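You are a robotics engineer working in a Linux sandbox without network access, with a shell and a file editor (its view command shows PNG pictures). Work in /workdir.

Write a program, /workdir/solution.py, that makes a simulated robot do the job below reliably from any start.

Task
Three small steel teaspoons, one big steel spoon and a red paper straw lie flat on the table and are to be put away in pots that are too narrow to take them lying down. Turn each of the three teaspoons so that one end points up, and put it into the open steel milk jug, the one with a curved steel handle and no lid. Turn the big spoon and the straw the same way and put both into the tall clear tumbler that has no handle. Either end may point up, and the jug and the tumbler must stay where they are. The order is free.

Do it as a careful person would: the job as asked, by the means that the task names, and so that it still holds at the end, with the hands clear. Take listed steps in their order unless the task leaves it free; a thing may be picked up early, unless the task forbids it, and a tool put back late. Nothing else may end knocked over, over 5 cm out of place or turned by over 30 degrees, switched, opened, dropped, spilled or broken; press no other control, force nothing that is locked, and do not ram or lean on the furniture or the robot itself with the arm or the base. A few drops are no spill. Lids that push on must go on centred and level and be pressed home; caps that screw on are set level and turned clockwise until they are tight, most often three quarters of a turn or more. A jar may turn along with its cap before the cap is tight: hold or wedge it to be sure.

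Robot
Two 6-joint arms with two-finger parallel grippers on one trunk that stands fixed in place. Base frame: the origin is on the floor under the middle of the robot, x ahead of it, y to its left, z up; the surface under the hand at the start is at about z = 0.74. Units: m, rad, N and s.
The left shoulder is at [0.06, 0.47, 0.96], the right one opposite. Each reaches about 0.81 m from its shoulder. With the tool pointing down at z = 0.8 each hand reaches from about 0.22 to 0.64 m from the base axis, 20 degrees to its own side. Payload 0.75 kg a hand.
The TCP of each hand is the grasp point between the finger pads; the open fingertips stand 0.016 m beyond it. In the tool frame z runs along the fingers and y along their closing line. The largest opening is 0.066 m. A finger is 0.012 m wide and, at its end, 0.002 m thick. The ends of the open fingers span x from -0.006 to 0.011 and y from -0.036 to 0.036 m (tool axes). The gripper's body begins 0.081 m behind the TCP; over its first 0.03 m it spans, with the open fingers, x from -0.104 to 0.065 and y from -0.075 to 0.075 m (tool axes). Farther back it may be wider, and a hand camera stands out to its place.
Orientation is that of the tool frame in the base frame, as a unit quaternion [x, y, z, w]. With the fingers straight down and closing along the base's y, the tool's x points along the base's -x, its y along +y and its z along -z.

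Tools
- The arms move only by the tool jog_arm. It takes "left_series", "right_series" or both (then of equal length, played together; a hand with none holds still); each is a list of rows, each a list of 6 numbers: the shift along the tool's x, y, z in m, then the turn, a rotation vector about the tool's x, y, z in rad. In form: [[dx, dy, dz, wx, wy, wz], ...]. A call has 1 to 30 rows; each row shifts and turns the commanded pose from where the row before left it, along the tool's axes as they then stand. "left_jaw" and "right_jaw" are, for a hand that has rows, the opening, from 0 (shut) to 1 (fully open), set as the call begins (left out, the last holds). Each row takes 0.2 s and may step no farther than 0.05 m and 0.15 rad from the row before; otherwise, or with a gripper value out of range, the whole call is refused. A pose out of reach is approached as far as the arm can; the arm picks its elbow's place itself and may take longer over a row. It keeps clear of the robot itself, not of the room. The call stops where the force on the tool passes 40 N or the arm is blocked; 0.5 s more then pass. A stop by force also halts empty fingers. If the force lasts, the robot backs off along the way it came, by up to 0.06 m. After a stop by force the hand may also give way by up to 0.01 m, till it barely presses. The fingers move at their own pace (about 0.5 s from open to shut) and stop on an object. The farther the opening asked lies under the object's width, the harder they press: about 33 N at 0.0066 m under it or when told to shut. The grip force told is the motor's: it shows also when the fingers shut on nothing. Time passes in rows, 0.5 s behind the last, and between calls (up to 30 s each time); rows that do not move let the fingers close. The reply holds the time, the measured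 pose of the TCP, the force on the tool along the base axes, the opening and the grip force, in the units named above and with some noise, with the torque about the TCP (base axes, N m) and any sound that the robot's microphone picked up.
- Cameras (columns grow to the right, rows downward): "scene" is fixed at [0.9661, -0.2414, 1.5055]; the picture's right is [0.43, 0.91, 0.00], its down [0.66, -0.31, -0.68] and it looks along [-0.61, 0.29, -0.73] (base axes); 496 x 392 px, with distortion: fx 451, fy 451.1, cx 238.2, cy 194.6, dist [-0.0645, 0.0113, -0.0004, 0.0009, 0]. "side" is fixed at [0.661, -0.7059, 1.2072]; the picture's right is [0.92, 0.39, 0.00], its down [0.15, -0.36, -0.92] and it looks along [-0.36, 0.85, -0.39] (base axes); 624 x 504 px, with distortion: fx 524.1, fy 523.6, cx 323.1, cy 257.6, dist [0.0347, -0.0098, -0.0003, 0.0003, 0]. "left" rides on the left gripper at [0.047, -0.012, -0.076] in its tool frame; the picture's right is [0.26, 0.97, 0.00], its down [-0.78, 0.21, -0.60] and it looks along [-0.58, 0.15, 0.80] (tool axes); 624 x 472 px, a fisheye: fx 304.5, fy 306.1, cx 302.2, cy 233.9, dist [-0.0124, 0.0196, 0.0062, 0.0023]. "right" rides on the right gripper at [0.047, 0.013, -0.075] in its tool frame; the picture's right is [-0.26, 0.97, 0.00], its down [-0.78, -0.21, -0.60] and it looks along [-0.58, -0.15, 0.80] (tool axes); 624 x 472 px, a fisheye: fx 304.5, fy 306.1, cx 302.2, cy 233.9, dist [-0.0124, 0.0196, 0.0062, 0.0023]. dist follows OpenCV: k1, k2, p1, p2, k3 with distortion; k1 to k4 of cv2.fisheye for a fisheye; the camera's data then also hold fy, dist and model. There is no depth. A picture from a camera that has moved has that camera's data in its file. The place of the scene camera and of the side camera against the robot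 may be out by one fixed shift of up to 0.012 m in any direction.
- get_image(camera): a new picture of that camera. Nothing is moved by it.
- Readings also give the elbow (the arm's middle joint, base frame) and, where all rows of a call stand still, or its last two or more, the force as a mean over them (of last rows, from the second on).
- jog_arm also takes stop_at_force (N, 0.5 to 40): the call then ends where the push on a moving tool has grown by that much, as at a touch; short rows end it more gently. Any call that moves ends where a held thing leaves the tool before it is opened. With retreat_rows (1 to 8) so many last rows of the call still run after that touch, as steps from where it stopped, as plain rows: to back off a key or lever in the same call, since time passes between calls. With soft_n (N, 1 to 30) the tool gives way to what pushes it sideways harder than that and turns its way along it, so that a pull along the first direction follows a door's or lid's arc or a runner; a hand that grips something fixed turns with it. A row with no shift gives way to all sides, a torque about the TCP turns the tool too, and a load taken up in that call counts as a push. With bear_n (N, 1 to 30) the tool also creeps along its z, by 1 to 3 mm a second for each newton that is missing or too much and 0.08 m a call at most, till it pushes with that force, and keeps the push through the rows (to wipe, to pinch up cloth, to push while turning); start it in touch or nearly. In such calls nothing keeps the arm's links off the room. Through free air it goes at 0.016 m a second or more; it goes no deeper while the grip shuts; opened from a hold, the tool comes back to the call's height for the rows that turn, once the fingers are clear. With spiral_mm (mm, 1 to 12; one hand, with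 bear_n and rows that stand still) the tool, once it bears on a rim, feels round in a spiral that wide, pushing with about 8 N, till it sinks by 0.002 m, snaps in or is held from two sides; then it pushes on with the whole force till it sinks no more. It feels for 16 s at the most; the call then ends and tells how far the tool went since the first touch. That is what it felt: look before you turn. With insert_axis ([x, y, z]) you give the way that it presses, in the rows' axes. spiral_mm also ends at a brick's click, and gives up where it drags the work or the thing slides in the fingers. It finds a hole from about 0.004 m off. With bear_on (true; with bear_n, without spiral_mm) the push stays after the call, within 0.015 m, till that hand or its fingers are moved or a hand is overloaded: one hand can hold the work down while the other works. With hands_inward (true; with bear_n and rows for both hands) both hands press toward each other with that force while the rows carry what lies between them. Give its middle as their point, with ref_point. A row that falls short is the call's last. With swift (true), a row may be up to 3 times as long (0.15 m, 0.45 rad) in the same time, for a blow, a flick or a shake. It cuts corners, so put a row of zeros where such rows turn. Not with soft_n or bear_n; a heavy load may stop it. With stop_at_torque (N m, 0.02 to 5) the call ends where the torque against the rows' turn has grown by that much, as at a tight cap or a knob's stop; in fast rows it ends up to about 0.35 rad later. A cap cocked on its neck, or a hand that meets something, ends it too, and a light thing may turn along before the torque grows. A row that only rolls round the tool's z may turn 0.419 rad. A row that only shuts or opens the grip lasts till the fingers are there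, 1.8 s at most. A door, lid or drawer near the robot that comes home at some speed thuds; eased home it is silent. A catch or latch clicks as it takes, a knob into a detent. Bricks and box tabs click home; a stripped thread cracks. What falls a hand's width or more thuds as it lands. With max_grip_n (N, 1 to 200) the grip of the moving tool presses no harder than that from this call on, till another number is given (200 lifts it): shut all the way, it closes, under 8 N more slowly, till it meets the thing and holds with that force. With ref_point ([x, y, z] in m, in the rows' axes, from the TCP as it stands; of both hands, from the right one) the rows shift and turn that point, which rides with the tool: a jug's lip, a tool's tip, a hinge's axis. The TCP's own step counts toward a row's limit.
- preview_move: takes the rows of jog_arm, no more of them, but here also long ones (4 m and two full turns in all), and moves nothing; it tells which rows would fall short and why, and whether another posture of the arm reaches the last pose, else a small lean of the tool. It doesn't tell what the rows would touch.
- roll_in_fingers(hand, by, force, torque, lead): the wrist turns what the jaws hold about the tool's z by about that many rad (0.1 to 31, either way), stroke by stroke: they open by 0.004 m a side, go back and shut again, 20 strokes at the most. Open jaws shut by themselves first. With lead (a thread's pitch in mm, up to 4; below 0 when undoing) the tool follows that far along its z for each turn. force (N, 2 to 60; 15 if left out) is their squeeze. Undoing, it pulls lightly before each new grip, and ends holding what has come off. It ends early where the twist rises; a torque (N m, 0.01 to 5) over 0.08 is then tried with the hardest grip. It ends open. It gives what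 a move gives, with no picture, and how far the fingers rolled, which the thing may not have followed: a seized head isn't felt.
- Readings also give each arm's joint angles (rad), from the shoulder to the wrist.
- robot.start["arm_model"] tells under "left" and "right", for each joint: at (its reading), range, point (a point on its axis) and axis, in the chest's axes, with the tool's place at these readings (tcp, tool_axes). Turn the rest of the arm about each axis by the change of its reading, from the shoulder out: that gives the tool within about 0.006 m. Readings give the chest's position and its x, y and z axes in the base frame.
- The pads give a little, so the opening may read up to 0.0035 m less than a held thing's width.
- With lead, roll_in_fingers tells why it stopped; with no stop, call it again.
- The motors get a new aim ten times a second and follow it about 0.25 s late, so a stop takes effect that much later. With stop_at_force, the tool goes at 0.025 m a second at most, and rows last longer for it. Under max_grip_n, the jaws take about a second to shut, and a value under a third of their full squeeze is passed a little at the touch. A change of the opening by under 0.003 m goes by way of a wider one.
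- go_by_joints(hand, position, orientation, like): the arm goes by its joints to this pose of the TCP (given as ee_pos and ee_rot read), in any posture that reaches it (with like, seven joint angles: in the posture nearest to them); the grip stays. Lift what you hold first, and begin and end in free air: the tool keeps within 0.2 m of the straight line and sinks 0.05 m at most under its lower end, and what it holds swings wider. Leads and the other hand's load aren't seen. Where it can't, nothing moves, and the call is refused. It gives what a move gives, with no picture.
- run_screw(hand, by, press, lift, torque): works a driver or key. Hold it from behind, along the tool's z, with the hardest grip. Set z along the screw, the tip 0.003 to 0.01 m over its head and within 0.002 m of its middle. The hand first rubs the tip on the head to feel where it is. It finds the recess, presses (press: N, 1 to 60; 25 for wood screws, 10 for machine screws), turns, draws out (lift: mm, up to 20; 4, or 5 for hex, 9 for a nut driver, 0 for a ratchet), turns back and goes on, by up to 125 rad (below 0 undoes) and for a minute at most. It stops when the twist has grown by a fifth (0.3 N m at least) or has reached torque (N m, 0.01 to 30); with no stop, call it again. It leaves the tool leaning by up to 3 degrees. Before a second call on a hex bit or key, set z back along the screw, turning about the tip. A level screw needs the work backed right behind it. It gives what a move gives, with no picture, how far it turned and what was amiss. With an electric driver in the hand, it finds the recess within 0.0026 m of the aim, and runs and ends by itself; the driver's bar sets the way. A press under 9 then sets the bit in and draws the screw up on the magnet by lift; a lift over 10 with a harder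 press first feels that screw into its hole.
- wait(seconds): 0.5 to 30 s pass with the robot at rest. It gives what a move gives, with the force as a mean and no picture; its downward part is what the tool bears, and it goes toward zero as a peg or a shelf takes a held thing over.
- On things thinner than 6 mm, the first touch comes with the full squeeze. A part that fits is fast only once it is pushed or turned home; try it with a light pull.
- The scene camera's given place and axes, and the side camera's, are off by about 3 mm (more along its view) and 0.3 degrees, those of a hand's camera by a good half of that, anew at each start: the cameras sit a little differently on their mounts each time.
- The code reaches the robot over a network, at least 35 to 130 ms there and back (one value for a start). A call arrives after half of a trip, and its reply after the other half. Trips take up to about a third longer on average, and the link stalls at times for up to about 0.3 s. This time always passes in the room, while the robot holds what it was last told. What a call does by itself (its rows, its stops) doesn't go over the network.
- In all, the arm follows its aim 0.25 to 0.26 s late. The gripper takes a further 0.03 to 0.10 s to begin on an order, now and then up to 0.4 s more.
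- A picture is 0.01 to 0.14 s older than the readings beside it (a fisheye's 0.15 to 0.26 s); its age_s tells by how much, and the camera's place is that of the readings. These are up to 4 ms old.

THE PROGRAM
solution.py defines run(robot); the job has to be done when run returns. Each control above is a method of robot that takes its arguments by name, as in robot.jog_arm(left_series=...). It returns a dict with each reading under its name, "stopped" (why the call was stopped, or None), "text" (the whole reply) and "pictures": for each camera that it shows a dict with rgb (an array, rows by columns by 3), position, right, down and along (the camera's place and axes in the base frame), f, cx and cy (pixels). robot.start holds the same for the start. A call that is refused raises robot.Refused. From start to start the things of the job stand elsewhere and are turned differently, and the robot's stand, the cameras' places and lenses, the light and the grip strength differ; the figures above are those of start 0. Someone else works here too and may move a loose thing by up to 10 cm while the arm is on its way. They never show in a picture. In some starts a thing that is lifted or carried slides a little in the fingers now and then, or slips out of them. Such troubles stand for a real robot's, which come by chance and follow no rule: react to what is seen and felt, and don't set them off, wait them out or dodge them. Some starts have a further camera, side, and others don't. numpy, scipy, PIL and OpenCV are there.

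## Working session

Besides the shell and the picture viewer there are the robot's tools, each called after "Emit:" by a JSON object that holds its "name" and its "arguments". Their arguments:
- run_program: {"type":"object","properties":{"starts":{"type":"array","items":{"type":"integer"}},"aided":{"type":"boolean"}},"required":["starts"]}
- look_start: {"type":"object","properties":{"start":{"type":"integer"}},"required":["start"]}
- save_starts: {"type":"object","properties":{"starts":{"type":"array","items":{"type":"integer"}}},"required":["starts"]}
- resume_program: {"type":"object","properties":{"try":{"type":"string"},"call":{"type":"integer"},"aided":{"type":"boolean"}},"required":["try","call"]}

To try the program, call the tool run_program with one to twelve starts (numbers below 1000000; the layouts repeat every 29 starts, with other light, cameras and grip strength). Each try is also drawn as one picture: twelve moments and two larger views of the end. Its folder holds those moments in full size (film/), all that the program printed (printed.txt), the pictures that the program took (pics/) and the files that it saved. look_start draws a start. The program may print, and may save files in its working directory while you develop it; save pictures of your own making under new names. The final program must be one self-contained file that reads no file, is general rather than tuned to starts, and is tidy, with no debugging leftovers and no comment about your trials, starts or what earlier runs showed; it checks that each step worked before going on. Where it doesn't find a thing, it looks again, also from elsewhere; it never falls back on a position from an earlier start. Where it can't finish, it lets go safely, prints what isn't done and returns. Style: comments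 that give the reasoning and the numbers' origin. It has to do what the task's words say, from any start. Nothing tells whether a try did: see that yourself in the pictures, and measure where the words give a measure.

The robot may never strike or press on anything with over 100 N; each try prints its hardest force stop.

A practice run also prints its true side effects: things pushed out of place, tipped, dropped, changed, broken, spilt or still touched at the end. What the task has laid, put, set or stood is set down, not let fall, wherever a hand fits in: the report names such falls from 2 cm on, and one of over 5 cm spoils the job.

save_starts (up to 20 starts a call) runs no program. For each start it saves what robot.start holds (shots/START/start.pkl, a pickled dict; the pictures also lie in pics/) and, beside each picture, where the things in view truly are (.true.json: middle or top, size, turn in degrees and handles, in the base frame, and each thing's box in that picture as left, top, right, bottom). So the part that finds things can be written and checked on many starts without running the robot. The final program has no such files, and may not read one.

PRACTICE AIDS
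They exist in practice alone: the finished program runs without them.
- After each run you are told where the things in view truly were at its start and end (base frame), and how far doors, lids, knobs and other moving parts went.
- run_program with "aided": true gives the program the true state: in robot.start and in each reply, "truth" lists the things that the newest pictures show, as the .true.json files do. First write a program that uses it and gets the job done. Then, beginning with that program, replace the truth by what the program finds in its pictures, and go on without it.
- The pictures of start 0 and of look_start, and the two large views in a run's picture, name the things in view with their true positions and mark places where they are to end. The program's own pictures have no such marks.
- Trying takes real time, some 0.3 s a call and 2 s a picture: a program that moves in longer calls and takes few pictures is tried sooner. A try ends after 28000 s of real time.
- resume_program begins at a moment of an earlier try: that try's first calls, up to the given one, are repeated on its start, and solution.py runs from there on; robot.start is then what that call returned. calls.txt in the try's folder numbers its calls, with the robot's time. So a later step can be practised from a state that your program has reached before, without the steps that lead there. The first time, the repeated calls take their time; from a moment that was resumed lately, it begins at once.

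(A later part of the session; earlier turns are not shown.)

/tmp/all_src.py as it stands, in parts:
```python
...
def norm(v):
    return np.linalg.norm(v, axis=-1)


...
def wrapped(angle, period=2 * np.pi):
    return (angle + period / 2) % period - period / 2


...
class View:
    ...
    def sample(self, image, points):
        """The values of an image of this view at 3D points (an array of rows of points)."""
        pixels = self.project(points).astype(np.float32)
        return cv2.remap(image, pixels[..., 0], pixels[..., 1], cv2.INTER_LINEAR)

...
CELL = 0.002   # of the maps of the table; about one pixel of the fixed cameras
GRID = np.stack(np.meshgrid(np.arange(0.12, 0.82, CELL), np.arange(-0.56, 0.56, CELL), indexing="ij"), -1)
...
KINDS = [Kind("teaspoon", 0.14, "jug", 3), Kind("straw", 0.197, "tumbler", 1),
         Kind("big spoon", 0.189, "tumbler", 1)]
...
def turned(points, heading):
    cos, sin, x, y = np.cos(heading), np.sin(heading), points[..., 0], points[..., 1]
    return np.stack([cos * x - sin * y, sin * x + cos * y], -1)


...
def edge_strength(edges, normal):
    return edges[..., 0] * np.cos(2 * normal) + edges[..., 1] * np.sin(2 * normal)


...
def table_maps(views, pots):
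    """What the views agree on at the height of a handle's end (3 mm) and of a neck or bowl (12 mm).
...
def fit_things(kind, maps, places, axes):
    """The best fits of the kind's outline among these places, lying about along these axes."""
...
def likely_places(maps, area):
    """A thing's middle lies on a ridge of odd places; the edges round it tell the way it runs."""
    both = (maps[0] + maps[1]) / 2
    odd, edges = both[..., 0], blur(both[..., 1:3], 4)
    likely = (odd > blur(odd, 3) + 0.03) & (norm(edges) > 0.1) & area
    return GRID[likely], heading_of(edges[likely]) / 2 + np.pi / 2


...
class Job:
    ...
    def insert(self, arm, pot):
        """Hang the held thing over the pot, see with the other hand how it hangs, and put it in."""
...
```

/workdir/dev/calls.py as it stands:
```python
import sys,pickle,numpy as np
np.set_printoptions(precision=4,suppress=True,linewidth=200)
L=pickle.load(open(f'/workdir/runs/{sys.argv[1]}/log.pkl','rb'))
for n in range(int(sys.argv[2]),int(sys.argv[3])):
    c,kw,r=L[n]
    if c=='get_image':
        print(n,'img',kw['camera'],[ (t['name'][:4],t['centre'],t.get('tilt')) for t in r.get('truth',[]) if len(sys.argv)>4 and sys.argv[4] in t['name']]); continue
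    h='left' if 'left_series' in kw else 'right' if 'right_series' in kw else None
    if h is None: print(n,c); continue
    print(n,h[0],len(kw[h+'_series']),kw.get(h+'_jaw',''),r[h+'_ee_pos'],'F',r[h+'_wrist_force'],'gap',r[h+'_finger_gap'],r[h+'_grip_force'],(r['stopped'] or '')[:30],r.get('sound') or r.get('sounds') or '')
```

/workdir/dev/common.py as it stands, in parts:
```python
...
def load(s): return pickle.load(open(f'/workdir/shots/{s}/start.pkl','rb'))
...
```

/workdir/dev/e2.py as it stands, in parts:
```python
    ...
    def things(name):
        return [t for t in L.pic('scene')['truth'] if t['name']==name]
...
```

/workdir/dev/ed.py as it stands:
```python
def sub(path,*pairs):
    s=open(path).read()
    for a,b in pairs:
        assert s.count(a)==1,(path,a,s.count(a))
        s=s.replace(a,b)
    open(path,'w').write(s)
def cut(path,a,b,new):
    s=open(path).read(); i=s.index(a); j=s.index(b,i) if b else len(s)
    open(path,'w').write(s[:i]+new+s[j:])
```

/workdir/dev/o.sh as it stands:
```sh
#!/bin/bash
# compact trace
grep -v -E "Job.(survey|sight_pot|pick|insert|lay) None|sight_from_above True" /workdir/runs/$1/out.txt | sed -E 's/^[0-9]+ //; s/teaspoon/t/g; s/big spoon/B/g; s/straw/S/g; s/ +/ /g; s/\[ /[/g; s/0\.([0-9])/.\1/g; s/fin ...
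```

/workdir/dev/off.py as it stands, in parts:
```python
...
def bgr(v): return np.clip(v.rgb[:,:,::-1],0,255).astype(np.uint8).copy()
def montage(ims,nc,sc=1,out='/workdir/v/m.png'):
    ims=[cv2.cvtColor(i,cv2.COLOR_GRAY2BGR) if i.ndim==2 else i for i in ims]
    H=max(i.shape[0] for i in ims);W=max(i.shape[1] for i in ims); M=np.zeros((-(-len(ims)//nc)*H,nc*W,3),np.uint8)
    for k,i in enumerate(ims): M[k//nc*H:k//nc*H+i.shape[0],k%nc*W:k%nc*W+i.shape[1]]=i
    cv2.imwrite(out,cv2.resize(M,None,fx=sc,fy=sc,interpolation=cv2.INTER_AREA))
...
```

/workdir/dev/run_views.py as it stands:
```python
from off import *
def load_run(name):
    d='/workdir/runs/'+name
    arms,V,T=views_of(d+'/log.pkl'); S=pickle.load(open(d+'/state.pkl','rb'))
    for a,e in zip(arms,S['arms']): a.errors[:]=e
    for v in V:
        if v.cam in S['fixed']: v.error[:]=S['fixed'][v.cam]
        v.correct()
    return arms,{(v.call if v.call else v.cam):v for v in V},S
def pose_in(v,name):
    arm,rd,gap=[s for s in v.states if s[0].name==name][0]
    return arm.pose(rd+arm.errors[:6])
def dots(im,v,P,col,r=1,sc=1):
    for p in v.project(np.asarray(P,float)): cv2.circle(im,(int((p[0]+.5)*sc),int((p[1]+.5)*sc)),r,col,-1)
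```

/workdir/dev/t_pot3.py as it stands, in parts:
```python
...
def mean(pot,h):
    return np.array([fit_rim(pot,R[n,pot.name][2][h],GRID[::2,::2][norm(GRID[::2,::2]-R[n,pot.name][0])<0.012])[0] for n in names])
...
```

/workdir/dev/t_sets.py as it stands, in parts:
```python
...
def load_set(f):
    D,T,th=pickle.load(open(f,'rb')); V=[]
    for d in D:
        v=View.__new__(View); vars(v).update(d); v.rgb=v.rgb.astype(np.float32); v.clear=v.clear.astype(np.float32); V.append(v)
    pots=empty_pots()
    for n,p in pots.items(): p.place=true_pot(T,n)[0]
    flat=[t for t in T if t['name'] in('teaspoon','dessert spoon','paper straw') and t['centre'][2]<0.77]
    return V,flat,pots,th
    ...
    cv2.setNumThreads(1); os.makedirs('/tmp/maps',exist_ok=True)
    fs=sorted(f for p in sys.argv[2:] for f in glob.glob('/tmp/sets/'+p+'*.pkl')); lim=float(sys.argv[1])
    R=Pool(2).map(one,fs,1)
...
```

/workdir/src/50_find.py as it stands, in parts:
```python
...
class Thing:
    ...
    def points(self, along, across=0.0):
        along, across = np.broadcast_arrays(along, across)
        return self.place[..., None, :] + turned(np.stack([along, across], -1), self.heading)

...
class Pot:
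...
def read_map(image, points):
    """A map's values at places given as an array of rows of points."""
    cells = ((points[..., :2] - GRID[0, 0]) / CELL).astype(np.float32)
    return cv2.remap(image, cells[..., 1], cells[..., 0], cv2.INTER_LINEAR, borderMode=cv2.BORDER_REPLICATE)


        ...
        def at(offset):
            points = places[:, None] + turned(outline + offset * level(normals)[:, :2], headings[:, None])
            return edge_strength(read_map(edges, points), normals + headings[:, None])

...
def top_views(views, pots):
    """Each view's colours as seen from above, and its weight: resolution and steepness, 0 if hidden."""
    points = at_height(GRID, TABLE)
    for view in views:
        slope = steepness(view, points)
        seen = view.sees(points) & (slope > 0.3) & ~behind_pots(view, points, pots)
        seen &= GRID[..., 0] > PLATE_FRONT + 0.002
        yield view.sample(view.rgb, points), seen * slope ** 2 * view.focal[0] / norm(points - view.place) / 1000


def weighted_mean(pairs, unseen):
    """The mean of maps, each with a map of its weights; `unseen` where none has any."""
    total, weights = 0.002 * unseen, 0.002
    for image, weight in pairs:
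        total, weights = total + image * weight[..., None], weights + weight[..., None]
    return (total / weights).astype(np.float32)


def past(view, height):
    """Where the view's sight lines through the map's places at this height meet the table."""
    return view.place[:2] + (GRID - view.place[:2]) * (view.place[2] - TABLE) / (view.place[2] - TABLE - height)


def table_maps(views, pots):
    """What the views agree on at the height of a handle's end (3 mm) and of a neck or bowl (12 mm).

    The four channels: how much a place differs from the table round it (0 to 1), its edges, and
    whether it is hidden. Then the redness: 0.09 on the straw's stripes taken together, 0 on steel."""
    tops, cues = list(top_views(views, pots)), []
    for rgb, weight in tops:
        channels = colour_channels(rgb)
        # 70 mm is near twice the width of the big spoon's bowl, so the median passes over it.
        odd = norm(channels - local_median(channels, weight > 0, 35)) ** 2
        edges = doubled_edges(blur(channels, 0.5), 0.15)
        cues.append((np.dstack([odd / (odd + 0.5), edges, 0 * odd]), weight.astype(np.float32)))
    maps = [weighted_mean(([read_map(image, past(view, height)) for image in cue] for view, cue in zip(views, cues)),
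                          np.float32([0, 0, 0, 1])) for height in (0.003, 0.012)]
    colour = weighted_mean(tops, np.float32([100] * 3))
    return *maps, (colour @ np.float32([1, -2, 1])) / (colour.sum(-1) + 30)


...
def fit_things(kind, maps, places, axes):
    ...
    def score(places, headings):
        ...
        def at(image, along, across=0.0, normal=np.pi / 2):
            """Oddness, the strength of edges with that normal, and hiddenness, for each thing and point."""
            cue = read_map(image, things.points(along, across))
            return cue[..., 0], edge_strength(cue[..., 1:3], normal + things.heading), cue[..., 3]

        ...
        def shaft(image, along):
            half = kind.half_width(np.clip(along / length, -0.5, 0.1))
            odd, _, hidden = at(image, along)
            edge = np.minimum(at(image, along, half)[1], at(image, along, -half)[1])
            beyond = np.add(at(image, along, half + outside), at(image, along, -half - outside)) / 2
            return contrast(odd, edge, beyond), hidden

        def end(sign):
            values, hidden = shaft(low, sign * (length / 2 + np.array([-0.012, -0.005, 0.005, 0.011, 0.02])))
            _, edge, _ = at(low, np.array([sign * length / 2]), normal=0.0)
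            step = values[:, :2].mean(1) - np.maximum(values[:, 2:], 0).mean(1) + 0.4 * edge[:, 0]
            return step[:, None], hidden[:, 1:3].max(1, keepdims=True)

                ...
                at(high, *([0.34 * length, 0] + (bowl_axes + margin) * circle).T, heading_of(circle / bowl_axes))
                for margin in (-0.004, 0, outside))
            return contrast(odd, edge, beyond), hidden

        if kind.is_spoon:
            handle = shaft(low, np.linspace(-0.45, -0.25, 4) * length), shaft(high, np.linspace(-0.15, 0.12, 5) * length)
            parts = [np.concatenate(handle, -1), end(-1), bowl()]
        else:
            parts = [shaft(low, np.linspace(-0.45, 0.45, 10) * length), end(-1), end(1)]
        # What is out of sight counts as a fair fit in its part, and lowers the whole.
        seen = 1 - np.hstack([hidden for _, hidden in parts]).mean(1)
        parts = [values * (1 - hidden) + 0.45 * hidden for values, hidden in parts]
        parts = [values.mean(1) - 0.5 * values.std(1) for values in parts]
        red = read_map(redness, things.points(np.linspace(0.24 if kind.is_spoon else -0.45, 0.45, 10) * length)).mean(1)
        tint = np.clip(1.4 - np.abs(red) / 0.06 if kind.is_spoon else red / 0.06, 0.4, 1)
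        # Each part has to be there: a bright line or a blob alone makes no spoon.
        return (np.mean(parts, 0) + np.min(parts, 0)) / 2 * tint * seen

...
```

```bash
cd /workdir; for s in 0 26 5 27; do echo "== $s"; dev/o.sh 010_start$s; done | cut -c1-420
```

```text
== 0

45 calibrate .797 | rim [.319 [.615 .091] 5.210] | rim [.151 [.63 -.041] -.010]
45 F [<t [.413 .299] 61 s.69> <t [.378 .101] 24 s.67> <t [.384 -.024] 185 s.63> <S [.498 -.191] 195 s.59> <B [.342 -.094] 175 s.55>] | P 2.0 left [-.024 .209 0. 0. ] True>
49 F [<t [.413 .301] 62 s.67>]
56 Job.pick SETBACK the left arm stopped: stopped in row 8 (left hand): the held thing left the tool
101 calibrate .810 | rim [.196 [.617 .089] 2.840] | rim [.152 [.63 -.044] .010]
101 F [<t [.408 .295] 62 s.68> <t [.384 -.025] 184 s.67> <t [.379 .101] 25 s.65> <B [.342 -.095] 176 s.60> <S [.496 -.192] 15 s.56>] | P 5.3 right [.015 0. 0. 0. ] False>
105 F [<t [.385 -.023] 184 s.72> <t [.379 .102] 20 s.32>] | plan_laying <t [.36 -.035] 0 s.00> | P 2.5 left [-.024 .314 0. 0. ] True>
122 F [<t [.358 -.032] 359 s.73> <t [.33 -.096] 182 s.31>] | I-10 | H [<hold tip [-86.645 0. 48.187] pitch 22.8> .760] | rim [.134 [.618 .089] 2.700] | I-10 | P 2.8 left [-.024 .105 0. 0. ] True>
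151 F [<t [.376 .102] 24 s.73>]
158 Job.pick SETBACK the left arm stopped: stopped in row 9 (left hand): the held thing left the tool
203 calibrate .808 | rim [.302 [.616 .092] 5.130] | rim [.176 [.63 -.041] .000]
203 F [<t [.409 .295] 62 s.66> <S [.498 -.191] 16 s.58> <B [.342 -.095] 176 s.55> <t [.37 .099] 25 s.51>] | P 2.0 left [-.024 .209 0. 0. ] True>
207 F [<t [.408 .297] 62 s.71>] | I-10 | H [<hold tip [-89.921 0. 32.354] pitch 12.2> .792] | rim [.313 [.617 .093] 5.110] | I-10 | P 3.1 left [-.024 .105 0. 0. ] True>
237 F [<t [.367 .099] 24 s.68>]
244 Job.pick SETBACK the left arm stopped: stopped in row 9 (left hand): the held thing left the tool
287 calibrate .824 | rim [.232 [.615 .092] 5.280] | rim [.132 [.63 -.041] -.010]
287 F [<t [.354 .089] 23 s.58> <B [.342 -.094] 175 s.58> <S [.498 -.191] 16 s.57>] | P 3.3 left [-.024 .105 0. 0. ] True>
291 F [<t [.351 .09 ] 22 s.70>] | I-10 | H [<hold tip [-9.364 0. 27.438] pitch 1.8> .748] | rim [.234 [.617 .094] 5.140] | I-10 | P .8 right [-.059 0. 0. 0. ] True>
321 F [<S [.479 -.196] 196 s.26>]
321 Job.sight_from_above SETBACK the S isn't where it was
364 calibrate .842 | rim [.219 [.615 .092] 5.130] | rim [.156 [.63 -.043] .030]
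364 F [<B [.342 -.095] 175 s.60> <S [.496 -.192] 15 s.54>] | P .7 right [-.059 0. 0. 0. ] True>
368 F [<S [.508 -.189] 195 s.29>] | I20 | H [<hold tip [-146. 0. 7.799] pitch .1> .811] | rim [.263 [.631 -.045] -.010] | I20 | stand .985 | P 1.2 right [-.032 .209 0. 0. ] True>
400 F [<B [.342 -.094] 175 s.74>] | I15 | H [<hold tip [-124.065 0. 32.127] pitch 1.1> .753] | rim [.242 [.631 -.044] .060] | I15 | stand .949
472 calibrate .914 | rim [.262 [.616 .092] 5.210] | rim [.139 [.63 -.043] .020]
472 F [] | 398
== 26

45 calibrate .842 | rim [.328 [.517 .103] 5.700] | rim [.226 [.557 -.037] -.080]
45 F [<t [.343 .035] 348 s.70> <t [.303 .171] 185 s.69> <B [.205 .028] 266 s.67> <t [.277 .245] 25 s.66> <S [.423 -.197] 355 s.57>] | P 1.9 left [-.024 .209 0. 0. ] True>
49 F [<t [.341 .033] 348 s.77> <t [.316 .166] 188 s.30>] | I-70 | H [<hold tip [-95.173 0. 22.708] pitch 7.5> .777] | rim [.243 [.516 .105] 5.730] | I-70 | P 1.9 left [-.024 .209 0. 0. ] True>
78 F [<t [.306 .17 ] 185 s.77>]
83 Job.pick SETBACK the fingers closed on no t | P 1.9 left [-.024 .209 0. 0. ] True>
89 F [<t [.311 .088] 189 s.54>] | Job.sight_from_above False | P 2.0 left [-.024 .209 0. 0. ] True>
92 F [<t [.311 .088] 190 s.62> <t [.202 .049] 259 s.32>] | I-70 | H [<hold tip [-101.104 0. 33.067] pitch 13.6> .863] | rim [.164 [.515 .104] 5.710] | I-70 | P 4.3 left [-.024 0. 0. 0. ] True>
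122 F [<t [.276 .242] 23 s.71>] | I-65 | H [<hold tip [-91.827 0. 1.909] pitch -3.5> .738] | rim [.211 [.517 .105] 5.810] | I-75
136 Job.insert SETBACK the t can't be stood in the jug from this grip | plan_laying <t [.36 .07] 338 s.00>
185 calibrate .858 | rim [.257 [.517 .103] 5.600] | rim [.189 [.557 -.038] .010]
185 F [<t [.364 .075] 337 s.70> <B [.204 .027] 266 s.65> <S [.419 -.196] 355 s.57>] | P 1.9 left [-.024 .209 0. 0. ] True>
189 F [<t [.363 .073] 337 s.74>] | I-70 | H [<hold tip [-93.558 0. 31.032] pitch 13.0> .731] | rim [.223 [.516 .104] 5.710] | I-70 | P .6 right [-.059 0. 0. 0. ] True>
218 F [<S [.42 -.197] 175 s.57>] | I65 | H [<hold tip [-163.903 0. 14.84 ] pitch 2.0> .834] | rim [.165 [.552 -.041] -.060] | I65 | stand .987 | P 7.3 left [-.002 0. 3.142 .559] False>
251 F [<B [.204 .025] 266 s.72>] | plan_laying <B [.3 .035] 90 s.00> | P .9 right [-.032 .209 0. 0. ] True>
269 F [<B [.295 .041] 93 s.75>] | I65 | H [<hold tip [-13.384 0. 31.413] pitch 9.0> .820] | rim [.122 [.555 -.041] .050] | I65 | stand .961
341 calibrate .899 | rim [.259 [.516 .103] 5.660] | rim [.183 [.557 -.037] .080]
341 F [] | 223
== 5

45 calibrate .873 | rim [.317 [.537 .032] 3.060] | rim [.203 [.498 -.072] -.100]
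45 F [<B [.271 -.089] 205 s.67> <t [.297 .012] 169 s.58> <t [.236 .19 ] 322 s.57> <t [.257 .097] 0 s.52> <S [.282 -.233] 203 s.50>] | P 2.6 right [-.024 .209 0. 0. ] True>
49 F [<t [.298 .013] 168 s.76> <t [.259 .094] -1 s.54>] | I25 | H [<hold tip [-97.266 0. 32.254] pitch 13.4> .723] | rim [.272 [.537 .029] 3.020] | I25 | P 4.9 left [.015 -.175 0. 0. ] False>
78 F [<t [.236 .19 ] 323 s.43> <t [.255 .1 ] 356 s.29>] | plan_laying <t [.33 .21] 45 s.00> | P 2.3 left [-.024 .209 0. 0. ] True>
94 F [<t [.327 .208] 45 s.66>] | I-10 | H [<hold tip [-93.974 0. 32.546] pitch 11.8> .716] | rim [.334 [.538 .032] 3.190] | I-10 | P 4.7 left [.015 0. 0. 0. ] False>
123 F [<t [.259 .098] 361 s.58>] | plan_laying <t [.3 .105] 247 s.00> | P 2.3 left [-.024 .209 0. 0. ] True>
139 F [<t [.299 .102] 247 s.66>] | I-10 | H [<hold tip [-36.891 0. -51.065] pitch -6.1> .677] | rim [.294 [.536 .032] 3.140] | I-20
153 Job.insert SETBACK the t can't be stood in the jug from this grip | plan_laying <t [.42 .175] 225 s.00>
202 calibrate .847 | rim [.269 [.536 .032] 3.180] | rim [.199 [.5 -.07] -.010]
202 F [<B [.27 -.089] 205 s.61> <S [.283 -.233] 24 s.52> <t [.435 .193] 215 s.43>] | P 3.2 left [-.018 .209 0. 0. ] True>
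206 F [<t [.436 .193] 214 s.37>] | I-10 | H [<hold tip [-87.997 0. 32.662] pitch 12.1> .754] | rim [.246 [.537 .032] 3.210] | I-10 | P .7 right [.059 0. 3.142 0. ] True>
236 F [<S [.262 -.243] 24 s.25>]
236 Job.sight_from_above SETBACK the S isn't where it was
279 calibrate .885 | rim [.221 [.535 .032] 3.160] | rim [.220 [.5 -.071] -.050]
279 F [<B [.27 -.089] 205 s.65> <S [.288 -.231] 204 s.49>] | P .7 right [-.059 0. 0. 0. ] True>
283 F [<S [.262 -.243] 204 s.27>]
283 Job.sight_from_above SETBACK the S isn't where it was
325 calibrate .886 | rim [.253 [.536 .033] 3.070] | rim [.218 [.497 -.072] .050]
325 F [<B [.27 -.089] 205 s.65> <S [.289 -.23 ] 24 s.49>] | P .9 right [-.032 .209 0. 0. ] True>
329 F [<B [.267 -.091] 205 s.53>] | I10 | H [<hold tip [-118.246 0. 3.428] pitch 9.8> .794] | rim [.253 [.5 -.075] .170] | I10 | stand .732 | P .9 right [.047 0. 3.142 0. ] True>
361 F [<S [.257 -.246] 24 s.27>]
361 Job.sight_from_above SETBACK the S isn't where it was
404 calibrate .894 | rim [.257 [.537 .032] 3.120] | rim [.170 [.499 -.07 ] .060]
404 F [<S [.283 -.233] 24 s.52>] | P .9 right [.047 0. 3.142 0. ] True>
408 F [<S [.257 -.245] 204 s.27>]
408 Job.sight_from_above SETBACK the S isn't where it was
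451 calibrate .891 | rim [.198 [.535 .032] 3.180] | rim [.172 [.499 -.071] -.090]
451 F [<S [.282 -.233] 204 s.47>] | P .9 right [-.047 0. 0. 0. ] True>
455 F [<S [.262 -.243] 204 s.29>]
455 Job.sight_from_above SETBACK the S isn't where it was
497 calibrate .898 | rim [.271 [.536 .032] 3.140] | rim [.172 [.499 -.072] -.030]
497 F [<S [.282 -.234] 204 s.53>] | P .9 right [-.047 0. 0. 0. ] True>
501 F []
501 Job.sight_from_above SETBACK the S isn't where it was
544 calibrate .897 | rim [.243 [.536 .032] 3.140] | rim [.181 [.5 -.071] .090]
544 F [<S [.283 -.233] 203 s.51>] | P .9 right [-.047 0. 0. 0. ] True>
548 F [<S [.262 -.243] 24 s.29>]
548 Job.sight_from_above SETBACK the S isn't where it was
591 calibrate .896 | rim [.220 [.536 .033] 3.210] | rim [.178 [.499 -.071] .050]
591 F [<S [.282 -.233] 24 s.44>]
633 calibrate .899 | rim [.255 [.537 .032] 3.110] | rim [.166 [.5 -.071] -.070]
633 F [<S [.288 -.231] 204 s.48>]
675 calibrate .901 | rim [.239 [.537 .032] 3.120] | rim [.172 [.498 -.071] .060]
675 F [<S [.282 -.233] 24 s.51>] | 580
== 27

45 calibrate .867 | rim [.321 [.501 .043] 3.590] | rim [.258 [.473 -.105] -.050]
45 F [<t [.337 .238] 283 s.71> <t [.311 .098] 0 s.65> <t [.348 .017] 149 s.64> <S [.349 -.291] 101 s.59> <B [.216 -.117] 74 s.56>] | P 2.1 left [-.024 .209 0. 0. ] True>
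49 F [<t [.338 .239] 283 s.69>]
54 Job.pick SETBACK the fingers closed on no t | P 2.1 left [-.024 .209 0. 0. ] True>
60 F [<t [.381 .187] 284 s.72>] | Job.sight_from_above False | P 2.0 left [-.024 .209 0. 0. ] True>
63 F [<t [.381 .187] 286 s.78>] | I-75
71 Job.insert SETBACK the left arm stopped: stopped in row 1 (left hand): the held thing left the tool
115 calibrate .873 | rim [.338 [.501 .043] 3.600] | rim [.219 [.472 -.104] -.030]
115 F [<t [.334 .263] 227 s.74> <t [.348 .017] 149 s.67> <S [.35 -.293] 101 s.59> <B [.216 -.115] 75 s.58> <t [.313 .099] 0 s.56>] | P 1.9 left [-.024 .209 0. 0. ] True>
119 F [<t [.335 .264] 227 s.45>] | I-75 | H [<hold tip [-9.876 0. 35.162] pitch 14.8> .782] | rim [.288 [.5 .044] 3.680] | I-75 | P 4.5 left [-.024 0. 0. 0. ] True>
149 F [<t [.35 .017] 148 s.79> <t [.311 .093] -5 s.33>] | I-70 | H [<hold tip [-99.979 0. 11.56 ] pitch 1.2> .766] | rim [.247 [.5 .043] 3.620] | I-70 | P 2.0 left [-.024 .209 0. 0. ] True>
178 F [<t [.311 .099] 360 s.79>] | I-75 | H [<hold tip [-91.523 0. 32.964] pitch 13.2> .787] | rim [.213 [.501 .043] 3.540] | I-75 | P .5 right [.059 0. 3.142 0. ] True>
207 F [<S [.351 -.294] 101 s.51>] | I10 | H [<hold tip [-159.981 0. 13.705] pitch .9> .797] | rim [.230 [.473 -.101] -.070] | I10 | stand .985 | P 6.3 right [-.002 -.175 0. .419] False>
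240 F [<B [.217 -.116] 72 s.61>] | plan_laying <B [.3 -.105] 90 s.00> | P .9 right [-.032 .209 0. 0. ] True>
257 F [<B [.31 -.108] 87 s.77>] | I5 | H [<hold tip [-13.724 0. 31.722] pitch 8.0> .740] | rim [.162 [.474 -.105] -.030] | I5 | stand .858
329 calibrate .918 | rim [.262 [.5 .043] 3.540] | rim [.249 [.474 -.105] .080]
329 F [] | 244
```

View /workdir/runs/010_start26/film.png

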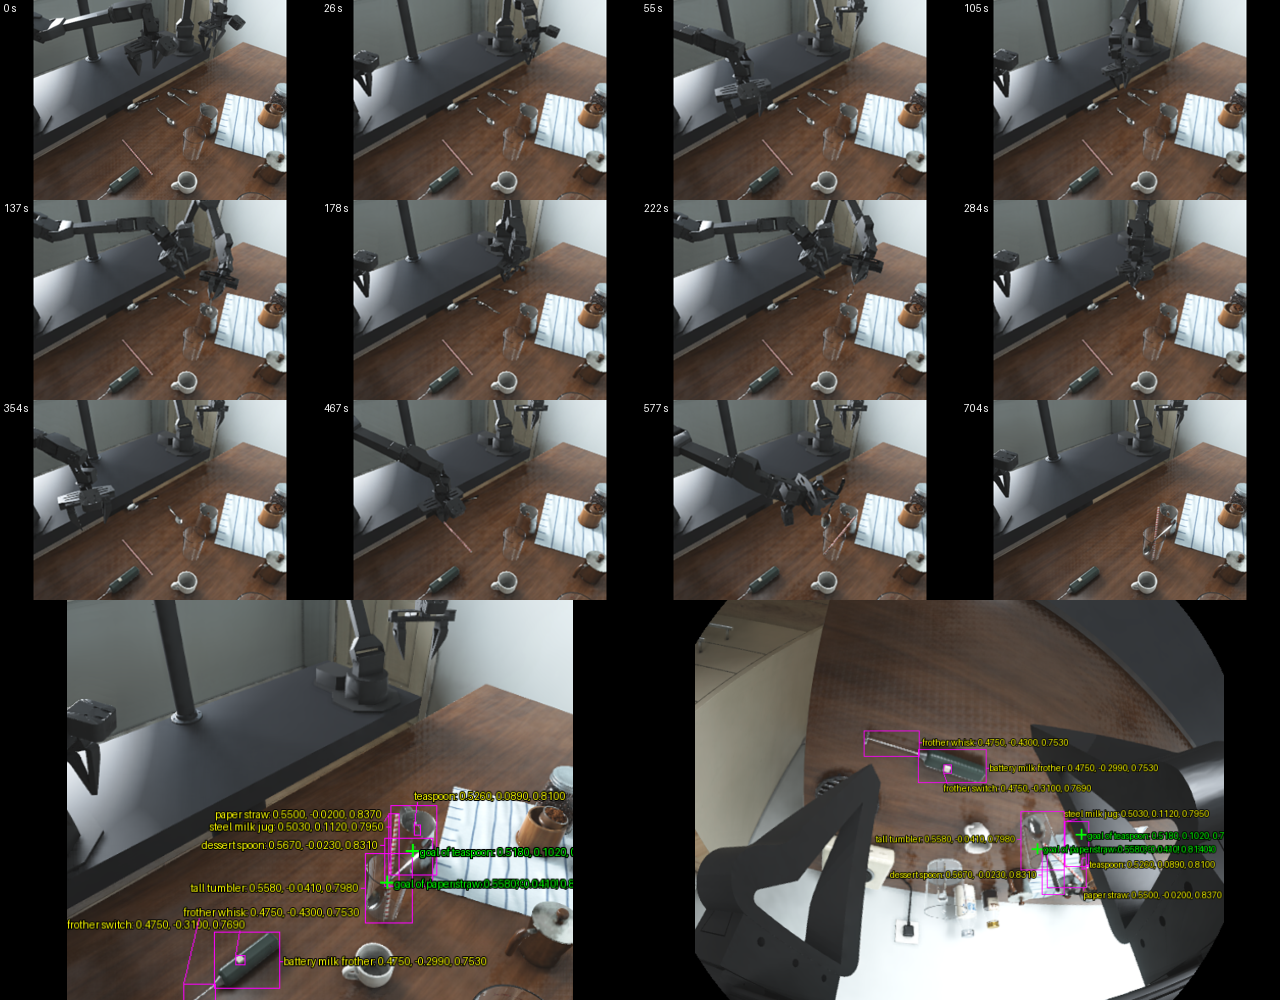

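```bash
cd /workdir; export OMP_NUM_THREADS=1; cat > dev/endtruth.py <<'E'
import sys,pickle,numpy as np
for name in sys.argv[1:]:
    L=pickle.load(open(f'/workdir/runs/{name}/log.pkl','rb')); T={}
    for c,kw,r in [x for x in L if x[0]=='get_image'][-14:]:
        for t in r.get('truth',[]):
            if 'spoon' in t['name'] or 'straw' in t['name']: T[t['name'][:3],tuple(np.round(t['centre'],3))]=1
    print(name,[(k[0],*map(float,k[1])) for k in T])
E
python3 dev/endtruth.py 010_start26; python3 dev/calls.py 010_start0 50 57;python3 dev/calls.py 010_start0 152 159; python3 dev/calls.py 010_start5 138 154 teasp | cut -c1-220
python3 - <<'E'
import sys; sys.path.insert(0,'/workdir/dev')
from run_views import *
arms,V,S=load_run('010_start5')
ks=sorted(k for k in V if isinstance(k,int)); print([k for k in ks if 136<k<156 or 230<k<240 or 335<k<360])
v=V[235]; low,high,red=table_maps([v],[]); i,j=((np.array([.29,-.232])-GRID[0,0])/CELL).astype(int); sl=np.s_[i-70:i+70,j-60:j+60]
R=lambda x:cv2.resize(x[sl],None,fx=3.3,fy=3.3,interpolation=cv2.INTER_CUBIC)
e=low[...,1:3]; hsv=np.dstack([(np.arctan2(e[...,1],e[...,0])%(2*np.pi))*90/np.pi,0*red+200,np.clip(norm(e)*300,0,255)]).astype(np.uint8)
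a=[k for k in ks if 140<k<154]; b=[k for k in ks if 340<k<358]
montage([bgr(v),np.hstack([R(cv2.cvtColor(hsv,cv2.COLOR_HSV2BGR))[:,:312],R(np.dstack([low[...,0]*255,low[...,3]*255,np.clip(red*1500,0,255)]).astype(np.uint8))[:,:312]]),bgr(V[a[0]]),bgr(V[a[1]]),bgr(V[b[-2]]),bgr(V[b[-1]])],2)
E
```

```text
010_start26 [('tea', 0.526, 0.089, 0.81), ('tea', 0.518, 0.085, 0.811), ('tea', 0.522, 0.099, 0.81), ('des', 0.567, -0.023, 0.831), ('pap', 0.55, -0.02, 0.837)]
50 l 7 0.42424242424242425 [0.3994, 0.2782, 0.7923] F [3.8, -1.6, 4.7] gap 0.0281 0.1  
51 l 8  [0.3994, 0.2804, 0.7578] F [-8.1, 4.0, 17.1] gap 0.0281 0.0  
52 l 1  [0.3993, 0.2802, 0.7578] F [-2.4, 1.5, 1.6] gap 0.0281 0.0  
53 l 2 0.0 [0.3998, 0.28, 0.7581] F [-6.1, 6.4, 0.9] gap 0.0065 33.2  
54 l 1  [0.3999, 0.2788, 0.7644] F [8.4, -5.8, -8.7] gap 0.0065 32.8  
55 l 9  [0.4011, 0.2772, 0.8494] F [3.1, -0.8, 5.5] gap 0.0001 26.5 stopped in row 8 (left hand):  
56 l 2 0.3333333333333333 [0.4012, 0.277, 0.8489] F [2.3, -2.2, 6.6] gap 0.0221 0.1  
152 l 7 0.42424242424242425 [0.354, 0.0937, 0.7929] F [3.0, -4.8, 5.2] gap 0.0284 0.0  
153 l 8  [0.3515, 0.0957, 0.7557] F [-7.6, 11.7, 11.8] gap 0.0287 2.2  
154 l 1  [0.3513, 0.0958, 0.7557] F [3.2, -4.4, -1.4] gap 0.0284 0.5  
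155 l 2 0.0 [0.351, 0.0957, 0.7558] F [2.3, -4.2, 0.0] gap 0.0065 33.2  
156 l 2  [0.3524, 0.0933, 0.7634] F [-1.8, 2.1, -8.4] gap 0.0065 33.9  
157 l 9  [0.3553, 0.0919, 0.8652] F [2.6, -2.4, 5.9] gap 0.0 23.7 stopped in row 9 (left hand):  
158 l 2 0.3333333333333333 [0.3557, 0.0917, 0.8636] F [1.5, -1.6, 4.4] gap 0.0218 0.0  
138 img left [('teas', [0.554, 0.035, 0.811], 75), ('teas', [0.304, 0.104, 0.747], 5), ('teas', [0.546, 0.032, 0.808], 68)]
139 l 2 0.42424242424242425 [0.3115, 0.1293, 0.8936] F [10.0, -10.8, -1.9] gap 0.0282 0.1  
140 l 7 0.42424242424242425 [0.3143, 0.1292, 0.7948] F [1.4, -1.9, 5.7] gap 0.0282 0.0  
141 l 8  [0.3182, 0.1287, 0.7595] F [-6.2, 10.2, 17.9] gap 0.0269 0.0  
142 l 1  [0.3187, 0.1283, 0.7598] F [2.0, -1.5, -0.5] gap 0.0286 1.3  
143 l 2 0.0 [0.3186, 0.1284, 0.7599] F [2.5, -1.8, -0.2] gap 0.0191 24.7  
144 l 1  [0.3146, 0.1306, 0.7647] F [8.5, -8.0, -8.7] gap 0.019 25.1  
145 l 9  [0.313, 0.128, 0.8946] F [1.6, -0.1, -8.6] gap 0.0189 24.6  
146 l 17  [0.5112, 0.0528, 0.9929] F [-8.5, 12.2, 1.2] gap 0.0188 24.5  
147 r 14 1.0 [0.5381, -0.0784, 1.0194] F [-23.6, -13.2, -6.5] gap 0.0657 0.1  
148 wait
149 img right [('teas', [0.554, 0.035, 0.811], 75), ('teas', [0.512, 0.041, 1.014], 91), ('teas', [0.546, 0.032, 0.808], 68)]
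150 l 3  [0.5456, 0.0469, 0.9889] F [-11.3, 12.8, 1.0] gap 0.0029 25.2  
151 wait
152 img right [('teas', [0.554, 0.035, 0.811], 75), ('teas', [0.547, 0.037, 1.01], 91), ('teas', [0.546, 0.032, 0.808], 68)]
153 r 14  [0.2755, -0.397, 1.0449] F [9.5, 3.9, 4.5] gap 0.0657 0.1  
[138, 149, 152, 235, 239, 339, 342, 356]
```

View /workdir/v/m.png

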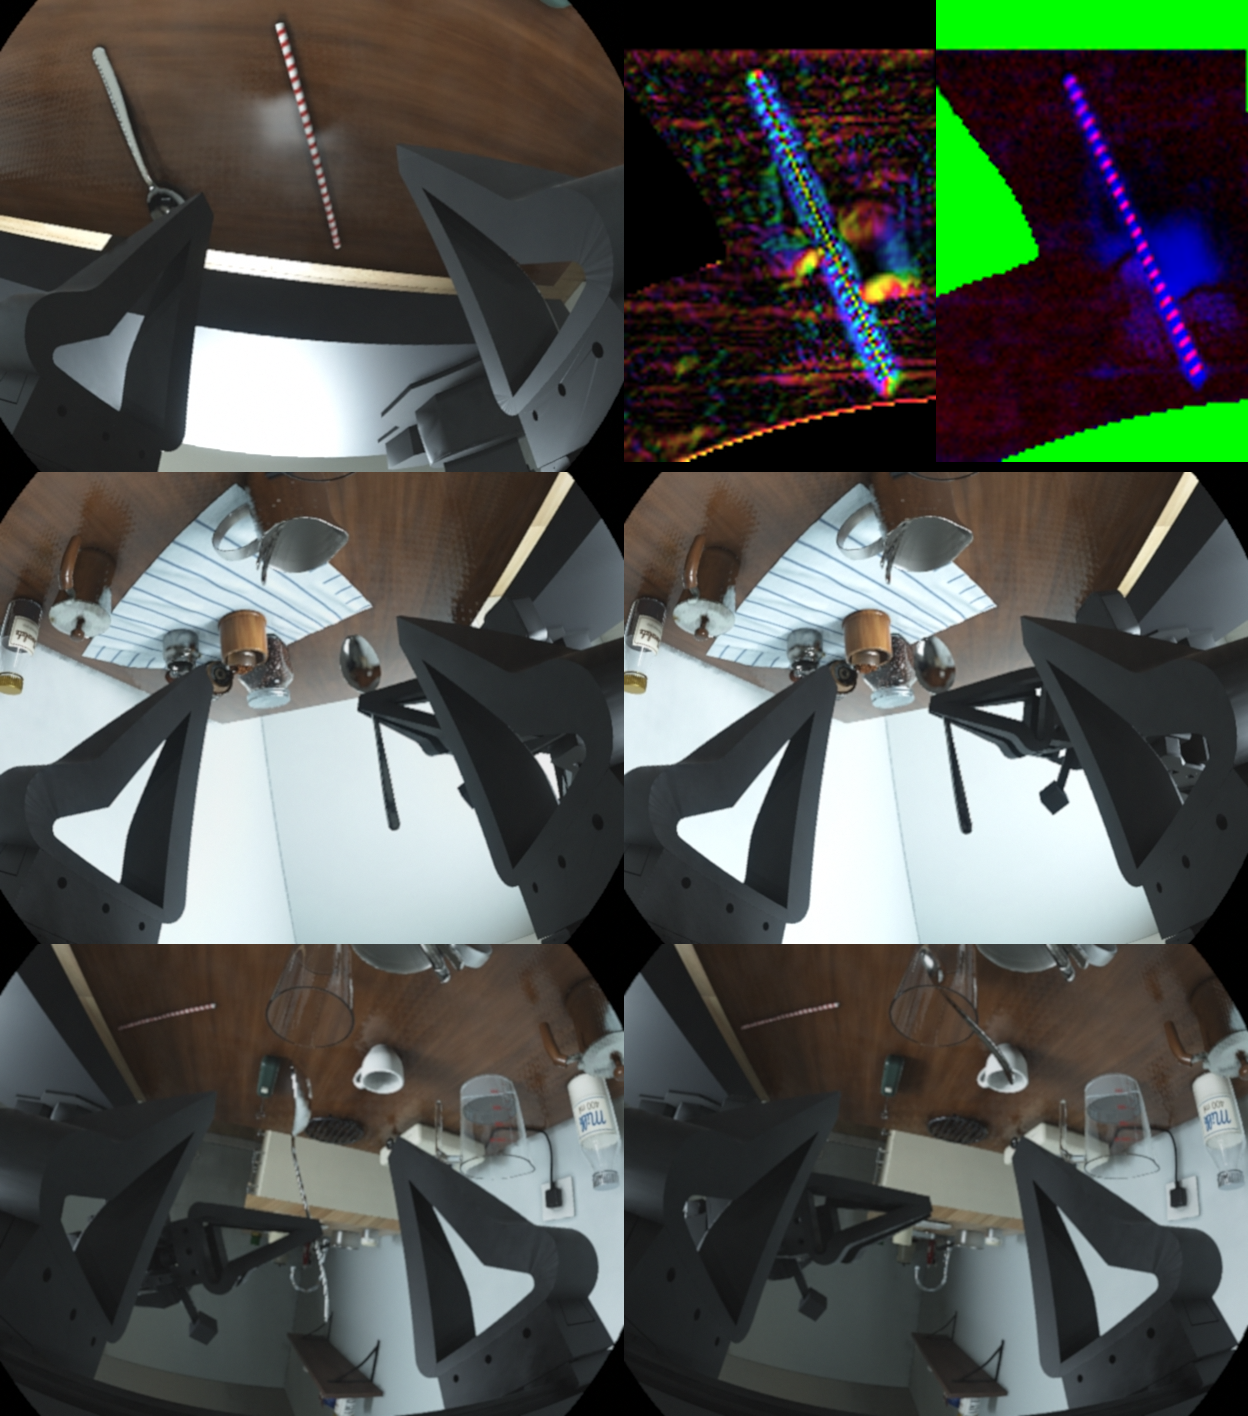

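```bash
cd /workdir; export OMP_NUM_THREADS=1; timeout 500 python3 dev/mk_sets.py 010_start0 010_start5 010_start9 010_start11 010_start26 010_start27; python3 - <<'E'
import sys; sys.path.insert(0,'dev')
from ed import *
p='src/50_find.py'
sub(p,('''            edge = np.minimum(at(image, along, half)[1], at(image, along, -half)[1])
''','''            edge = np.minimum(at(image, along, half + 0.001)[1], at(image, along, -half - 0.001)[1])
'''),
('''            parts = [shaft(low, np.linspace(-0.45, 0.45, 10) * length), end(-1), end(1)]''','''            parts = [shaft(low, np.linspace(-0.45, 0.45, 14) * length), end(-1), end(1)]'''),
('''        red = read_map(redness, things.points(np.linspace(0.24 if kind.is_spoon else -0.45, 0.45, 10) * length)).mean(1)
''','''        # The straw's stripes repeat every 10 mm, so its samples are spaced otherwise.
        red = read_map(redness, things.points(np.linspace(0.24 if kind.is_spoon else -0.45, 0.45, 26) * length)).mean(1)
'''),
('''    colour = weighted_mean(tops, np.float32([100] * 3))
    return *maps''','''    colour = weighted_mean(([read_map(image, past(view, 0.004)) for image in top] for view, top in zip(views, tops)),
                           np.float32([100] * 3))
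    return *maps'''),
(''', weight.astype(np.float32)))''',''', weight))'''),
('''        yield view.sample(view.rgb, points), seen * slope ** 2 * view.focal[0] / norm(points - view.place) / 1000
''','''        weight = seen * slope ** 2 * view.focal[0] / norm(points - view.place) / 1000
        yield view.sample(view.rgb, points), weight.astype(np.float32)
'''))
E
rm -rf /tmp/maps; timeout 500 python3 dev/t_sets.py 0.35 C_010
```

```text
C_010_start0_321 s0/27 Xt15 [ 0.52 -0.33]
C_010_start0_368 s0/28 Xb12 [ 0.52 -0.31]
C_010_start11_166 b39/33 Xb14 [ 0.32 -0.03]
C_010_start5_206 t30/21 Xb16 [0.55 0.24]
C_010_start5_236 s0/28 Xt15 [ 0.26 -0.12]
C_010_start5_283 s0/29 Xb18 [ 0.37 -0.2 ]
C_010_start5_408 s0/24 Xt14 [ 0.31 -0.25]
C_010_start5_455 s0/27 Xt20 [ 0.36 -0.21]
C_010_start5_501 s0/31 Xt12 [ 0.31 -0.25]
C_010_start5_548 s33/24 Xt20 [ 0.36 -0.21]
C_010_start5_78 t43/30 t30/22 Xb20 [0.26 0.16]
C_010_start9_202 b60/45 Xt18 [ 0.18 -0.21]
56 true [0.    0.    0.515 0.668] margin [-0.315 -0.276  0.207  0.374] false [0.168 0.205 0.226] t 1.8 err [-1.  -0.3  0.2] [3.4 1.9 0.9]
```

```bash
cd /workdir; export OMP_NUM_THREADS=1; cat > /tmp/dbg.py <<'E'
import sys; sys.path.insert(0,'/workdir/dev')
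from t_sets import *
for n in sys.argv[1:]:
    V,T,pots,th=load_set('/tmp/sets/'+n+'.pkl'); t=[t for t in T if t['name']=='paper straw'][0]
    maps=table_maps(V,[pots['jug']]); c=np.array(t['centre'][:2]); h=np.radians(t['yaw']); k=KINDS[1]
    places,axes=likely_places(maps,norm(GRID-c)<.04); loc=turned(places-c,-h)*1000; m=np.abs(loc[:,1])<6
    print(n,'cands along',sorted(set((loc[m,0]//4*4).astype(int))),'axis err',np.degrees(wrapped(axes[m]-h,np.pi)).round().astype(int)[::3])
    P=GRID[norm(GRID-c)<.008]; x=fit_things(k,maps,P,np.full(len(P),h))[0]; print('  best',x.score,(x.place-c)*1000)
    al=np.linspace(-.08,.08,60)[:,None]; ac=np.arange(-12,13,2)*.001; pts=x.points(al,ac); cue=read_map(maps[0],pts)
    print('  odd',cue[...,0].mean(0).round(1),'\n  edge',edge_strength(cue[...,1:3],x.heading+np.pi/2).mean(0).round(1),'\n  red',read_map(maps[2],pts).mean(0).round(2))
E
python3 /tmp/dbg.py C_010_start0_321 C_010_start5_236 C_010_start5_501 C_010_start26_218 | sed 's/np.int64//g'
```

```text
C_010_start0_321 cands along [(-40), (-36), (-32), (-28), (-24), (-20), (-16), (-12), (-8), (-4), (0), (4), (8), (12), (16), (20), (24), (28), (32), (36)] axis err [-12 -12 -13 -12 -12 -11 -12 -11  -8 -11  -9  -6  -9  -8  -9  -9  -6  -9  -7 -10 -10  -9 -12 -12 -12 -13 -14 -14 -14 -15 -15 -14 -15 -13 -14 -15 -13 -15 -12 -14 -12 -14 -12 -15 -13 -15 -14 -13 -14
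 -13 -12 -12  -9 -11  -8 -10  -8  -9  -6  -8  -5  -8  -5  -3  -7]
  best 0.6054835889317849 [5.5 1.5]
  odd [0.1 0.1 0.2 0.4 0.6 0.8 0.8 0.7 0.5 0.3 0.1 0.1 0.1] 
  edge [ 0.   0.2  0.3  0.5  0.5 -0.1 -0.2  0.3  0.5  0.5  0.5  0.2 -0. ] 
  red [0.04 0.04 0.04 0.04 0.06 0.08 0.09 0.07 0.05 0.04 0.04 0.04 0.04]
C_010_start5_236 cands along [(-40), (-36), (-32), (-28), (-24), (-20), (-16), (-12), (-8), (-4), (16), (20), (24), (28), (32), (36)] axis err [-12 -12 -12 -11 -11 -11 -11 -12 -12 -12 -12 -12 -13 -13 -14 -15 -16 -18 -21 -27  -7  -4   2   1   2  -5   1  -6  -2  -8  -4  -3  -3]
  best 0.5780398762427554 [-2.  0.]
  odd [0.2 0.2 0.3 0.5 0.5 0.7 0.9 0.8 0.5 0.4 0.3 0.3 0.3] 
  edge [ 0.   0.3  0.5  0.4  0.5  0.3 -0.3  0.   0.5  0.4  0.3  0.1 -0.1] 
  red [0.02 0.02 0.02 0.01 0.03 0.05 0.07 0.06 0.03 0.01 0.01 0.01 0.01]
C_010_start5_501 cands along [(-40), (-36), (-32), (-28), (-24), (-20), (-16), (-12), (-8), (-4), (0), (4), (8), (12), (16), (20), (24), (28), (32), (36)] axis err [-12 -12 -12 -11 -11 -11 -11 -11 -11 -11 -11 -11 -12 -12 -12 -13 -14 -15 -18 -21 -24 -27 -18 -14  -8  -4  -8  -6  -5  -4  -2  -8  -4  -9  -5  -4  -1  -2  -1]
  best 0.5437620559527964 [-2.  0.]
  odd [0.2 0.2 0.3 0.4 0.5 0.7 0.9 0.8 0.5 0.4 0.3 0.3 0.3] 
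  edge [ 0.   0.3  0.5  0.4  0.5  0.3 -0.2  0.1  0.5  0.4  0.3  0.1 -0.1] 
  red [0.02 0.02 0.02 0.02 0.03 0.06 0.07 0.06 0.03 0.01 0.01 0.01 0.01]
C_010_start26_218 cands along [(-40), (-36), (-32), (-28), (-24), (-20), (-16), (-12), (-8), (-4), (0), (4), (8), (12), (16), (20), (24), (28), (32), (36)] axis err [ -9 -10  -9  -9  -8  -9  -8  -8  -8  -9  -8  -8  -9  -9  -9  -8  -8  -9  -9  -8  -8  -9  -9  -8  -8  -9  -9  -8  -8  -8  -7  -7  -7  -7  -7  -7  -6  -6  -7  -7  -6  -6  -7  -7  -7  -6  -7  -7  -6
  -6]
  best 0.6859270708835524 [0.5 2. ]
  odd [0.1 0.1 0.2 0.4 0.5 0.8 0.9 0.7 0.4 0.3 0.1 0.1 0.1] 
  edge [ 0.1  0.4  0.6  0.6  0.6  0.2 -0.2  0.3  0.6  0.5  0.4  0.2  0. ] 
  red [0.04 0.04 0.04 0.04 0.06 0.08 0.08 0.08 0.06 0.04 0.04 0.04 0.04]
```

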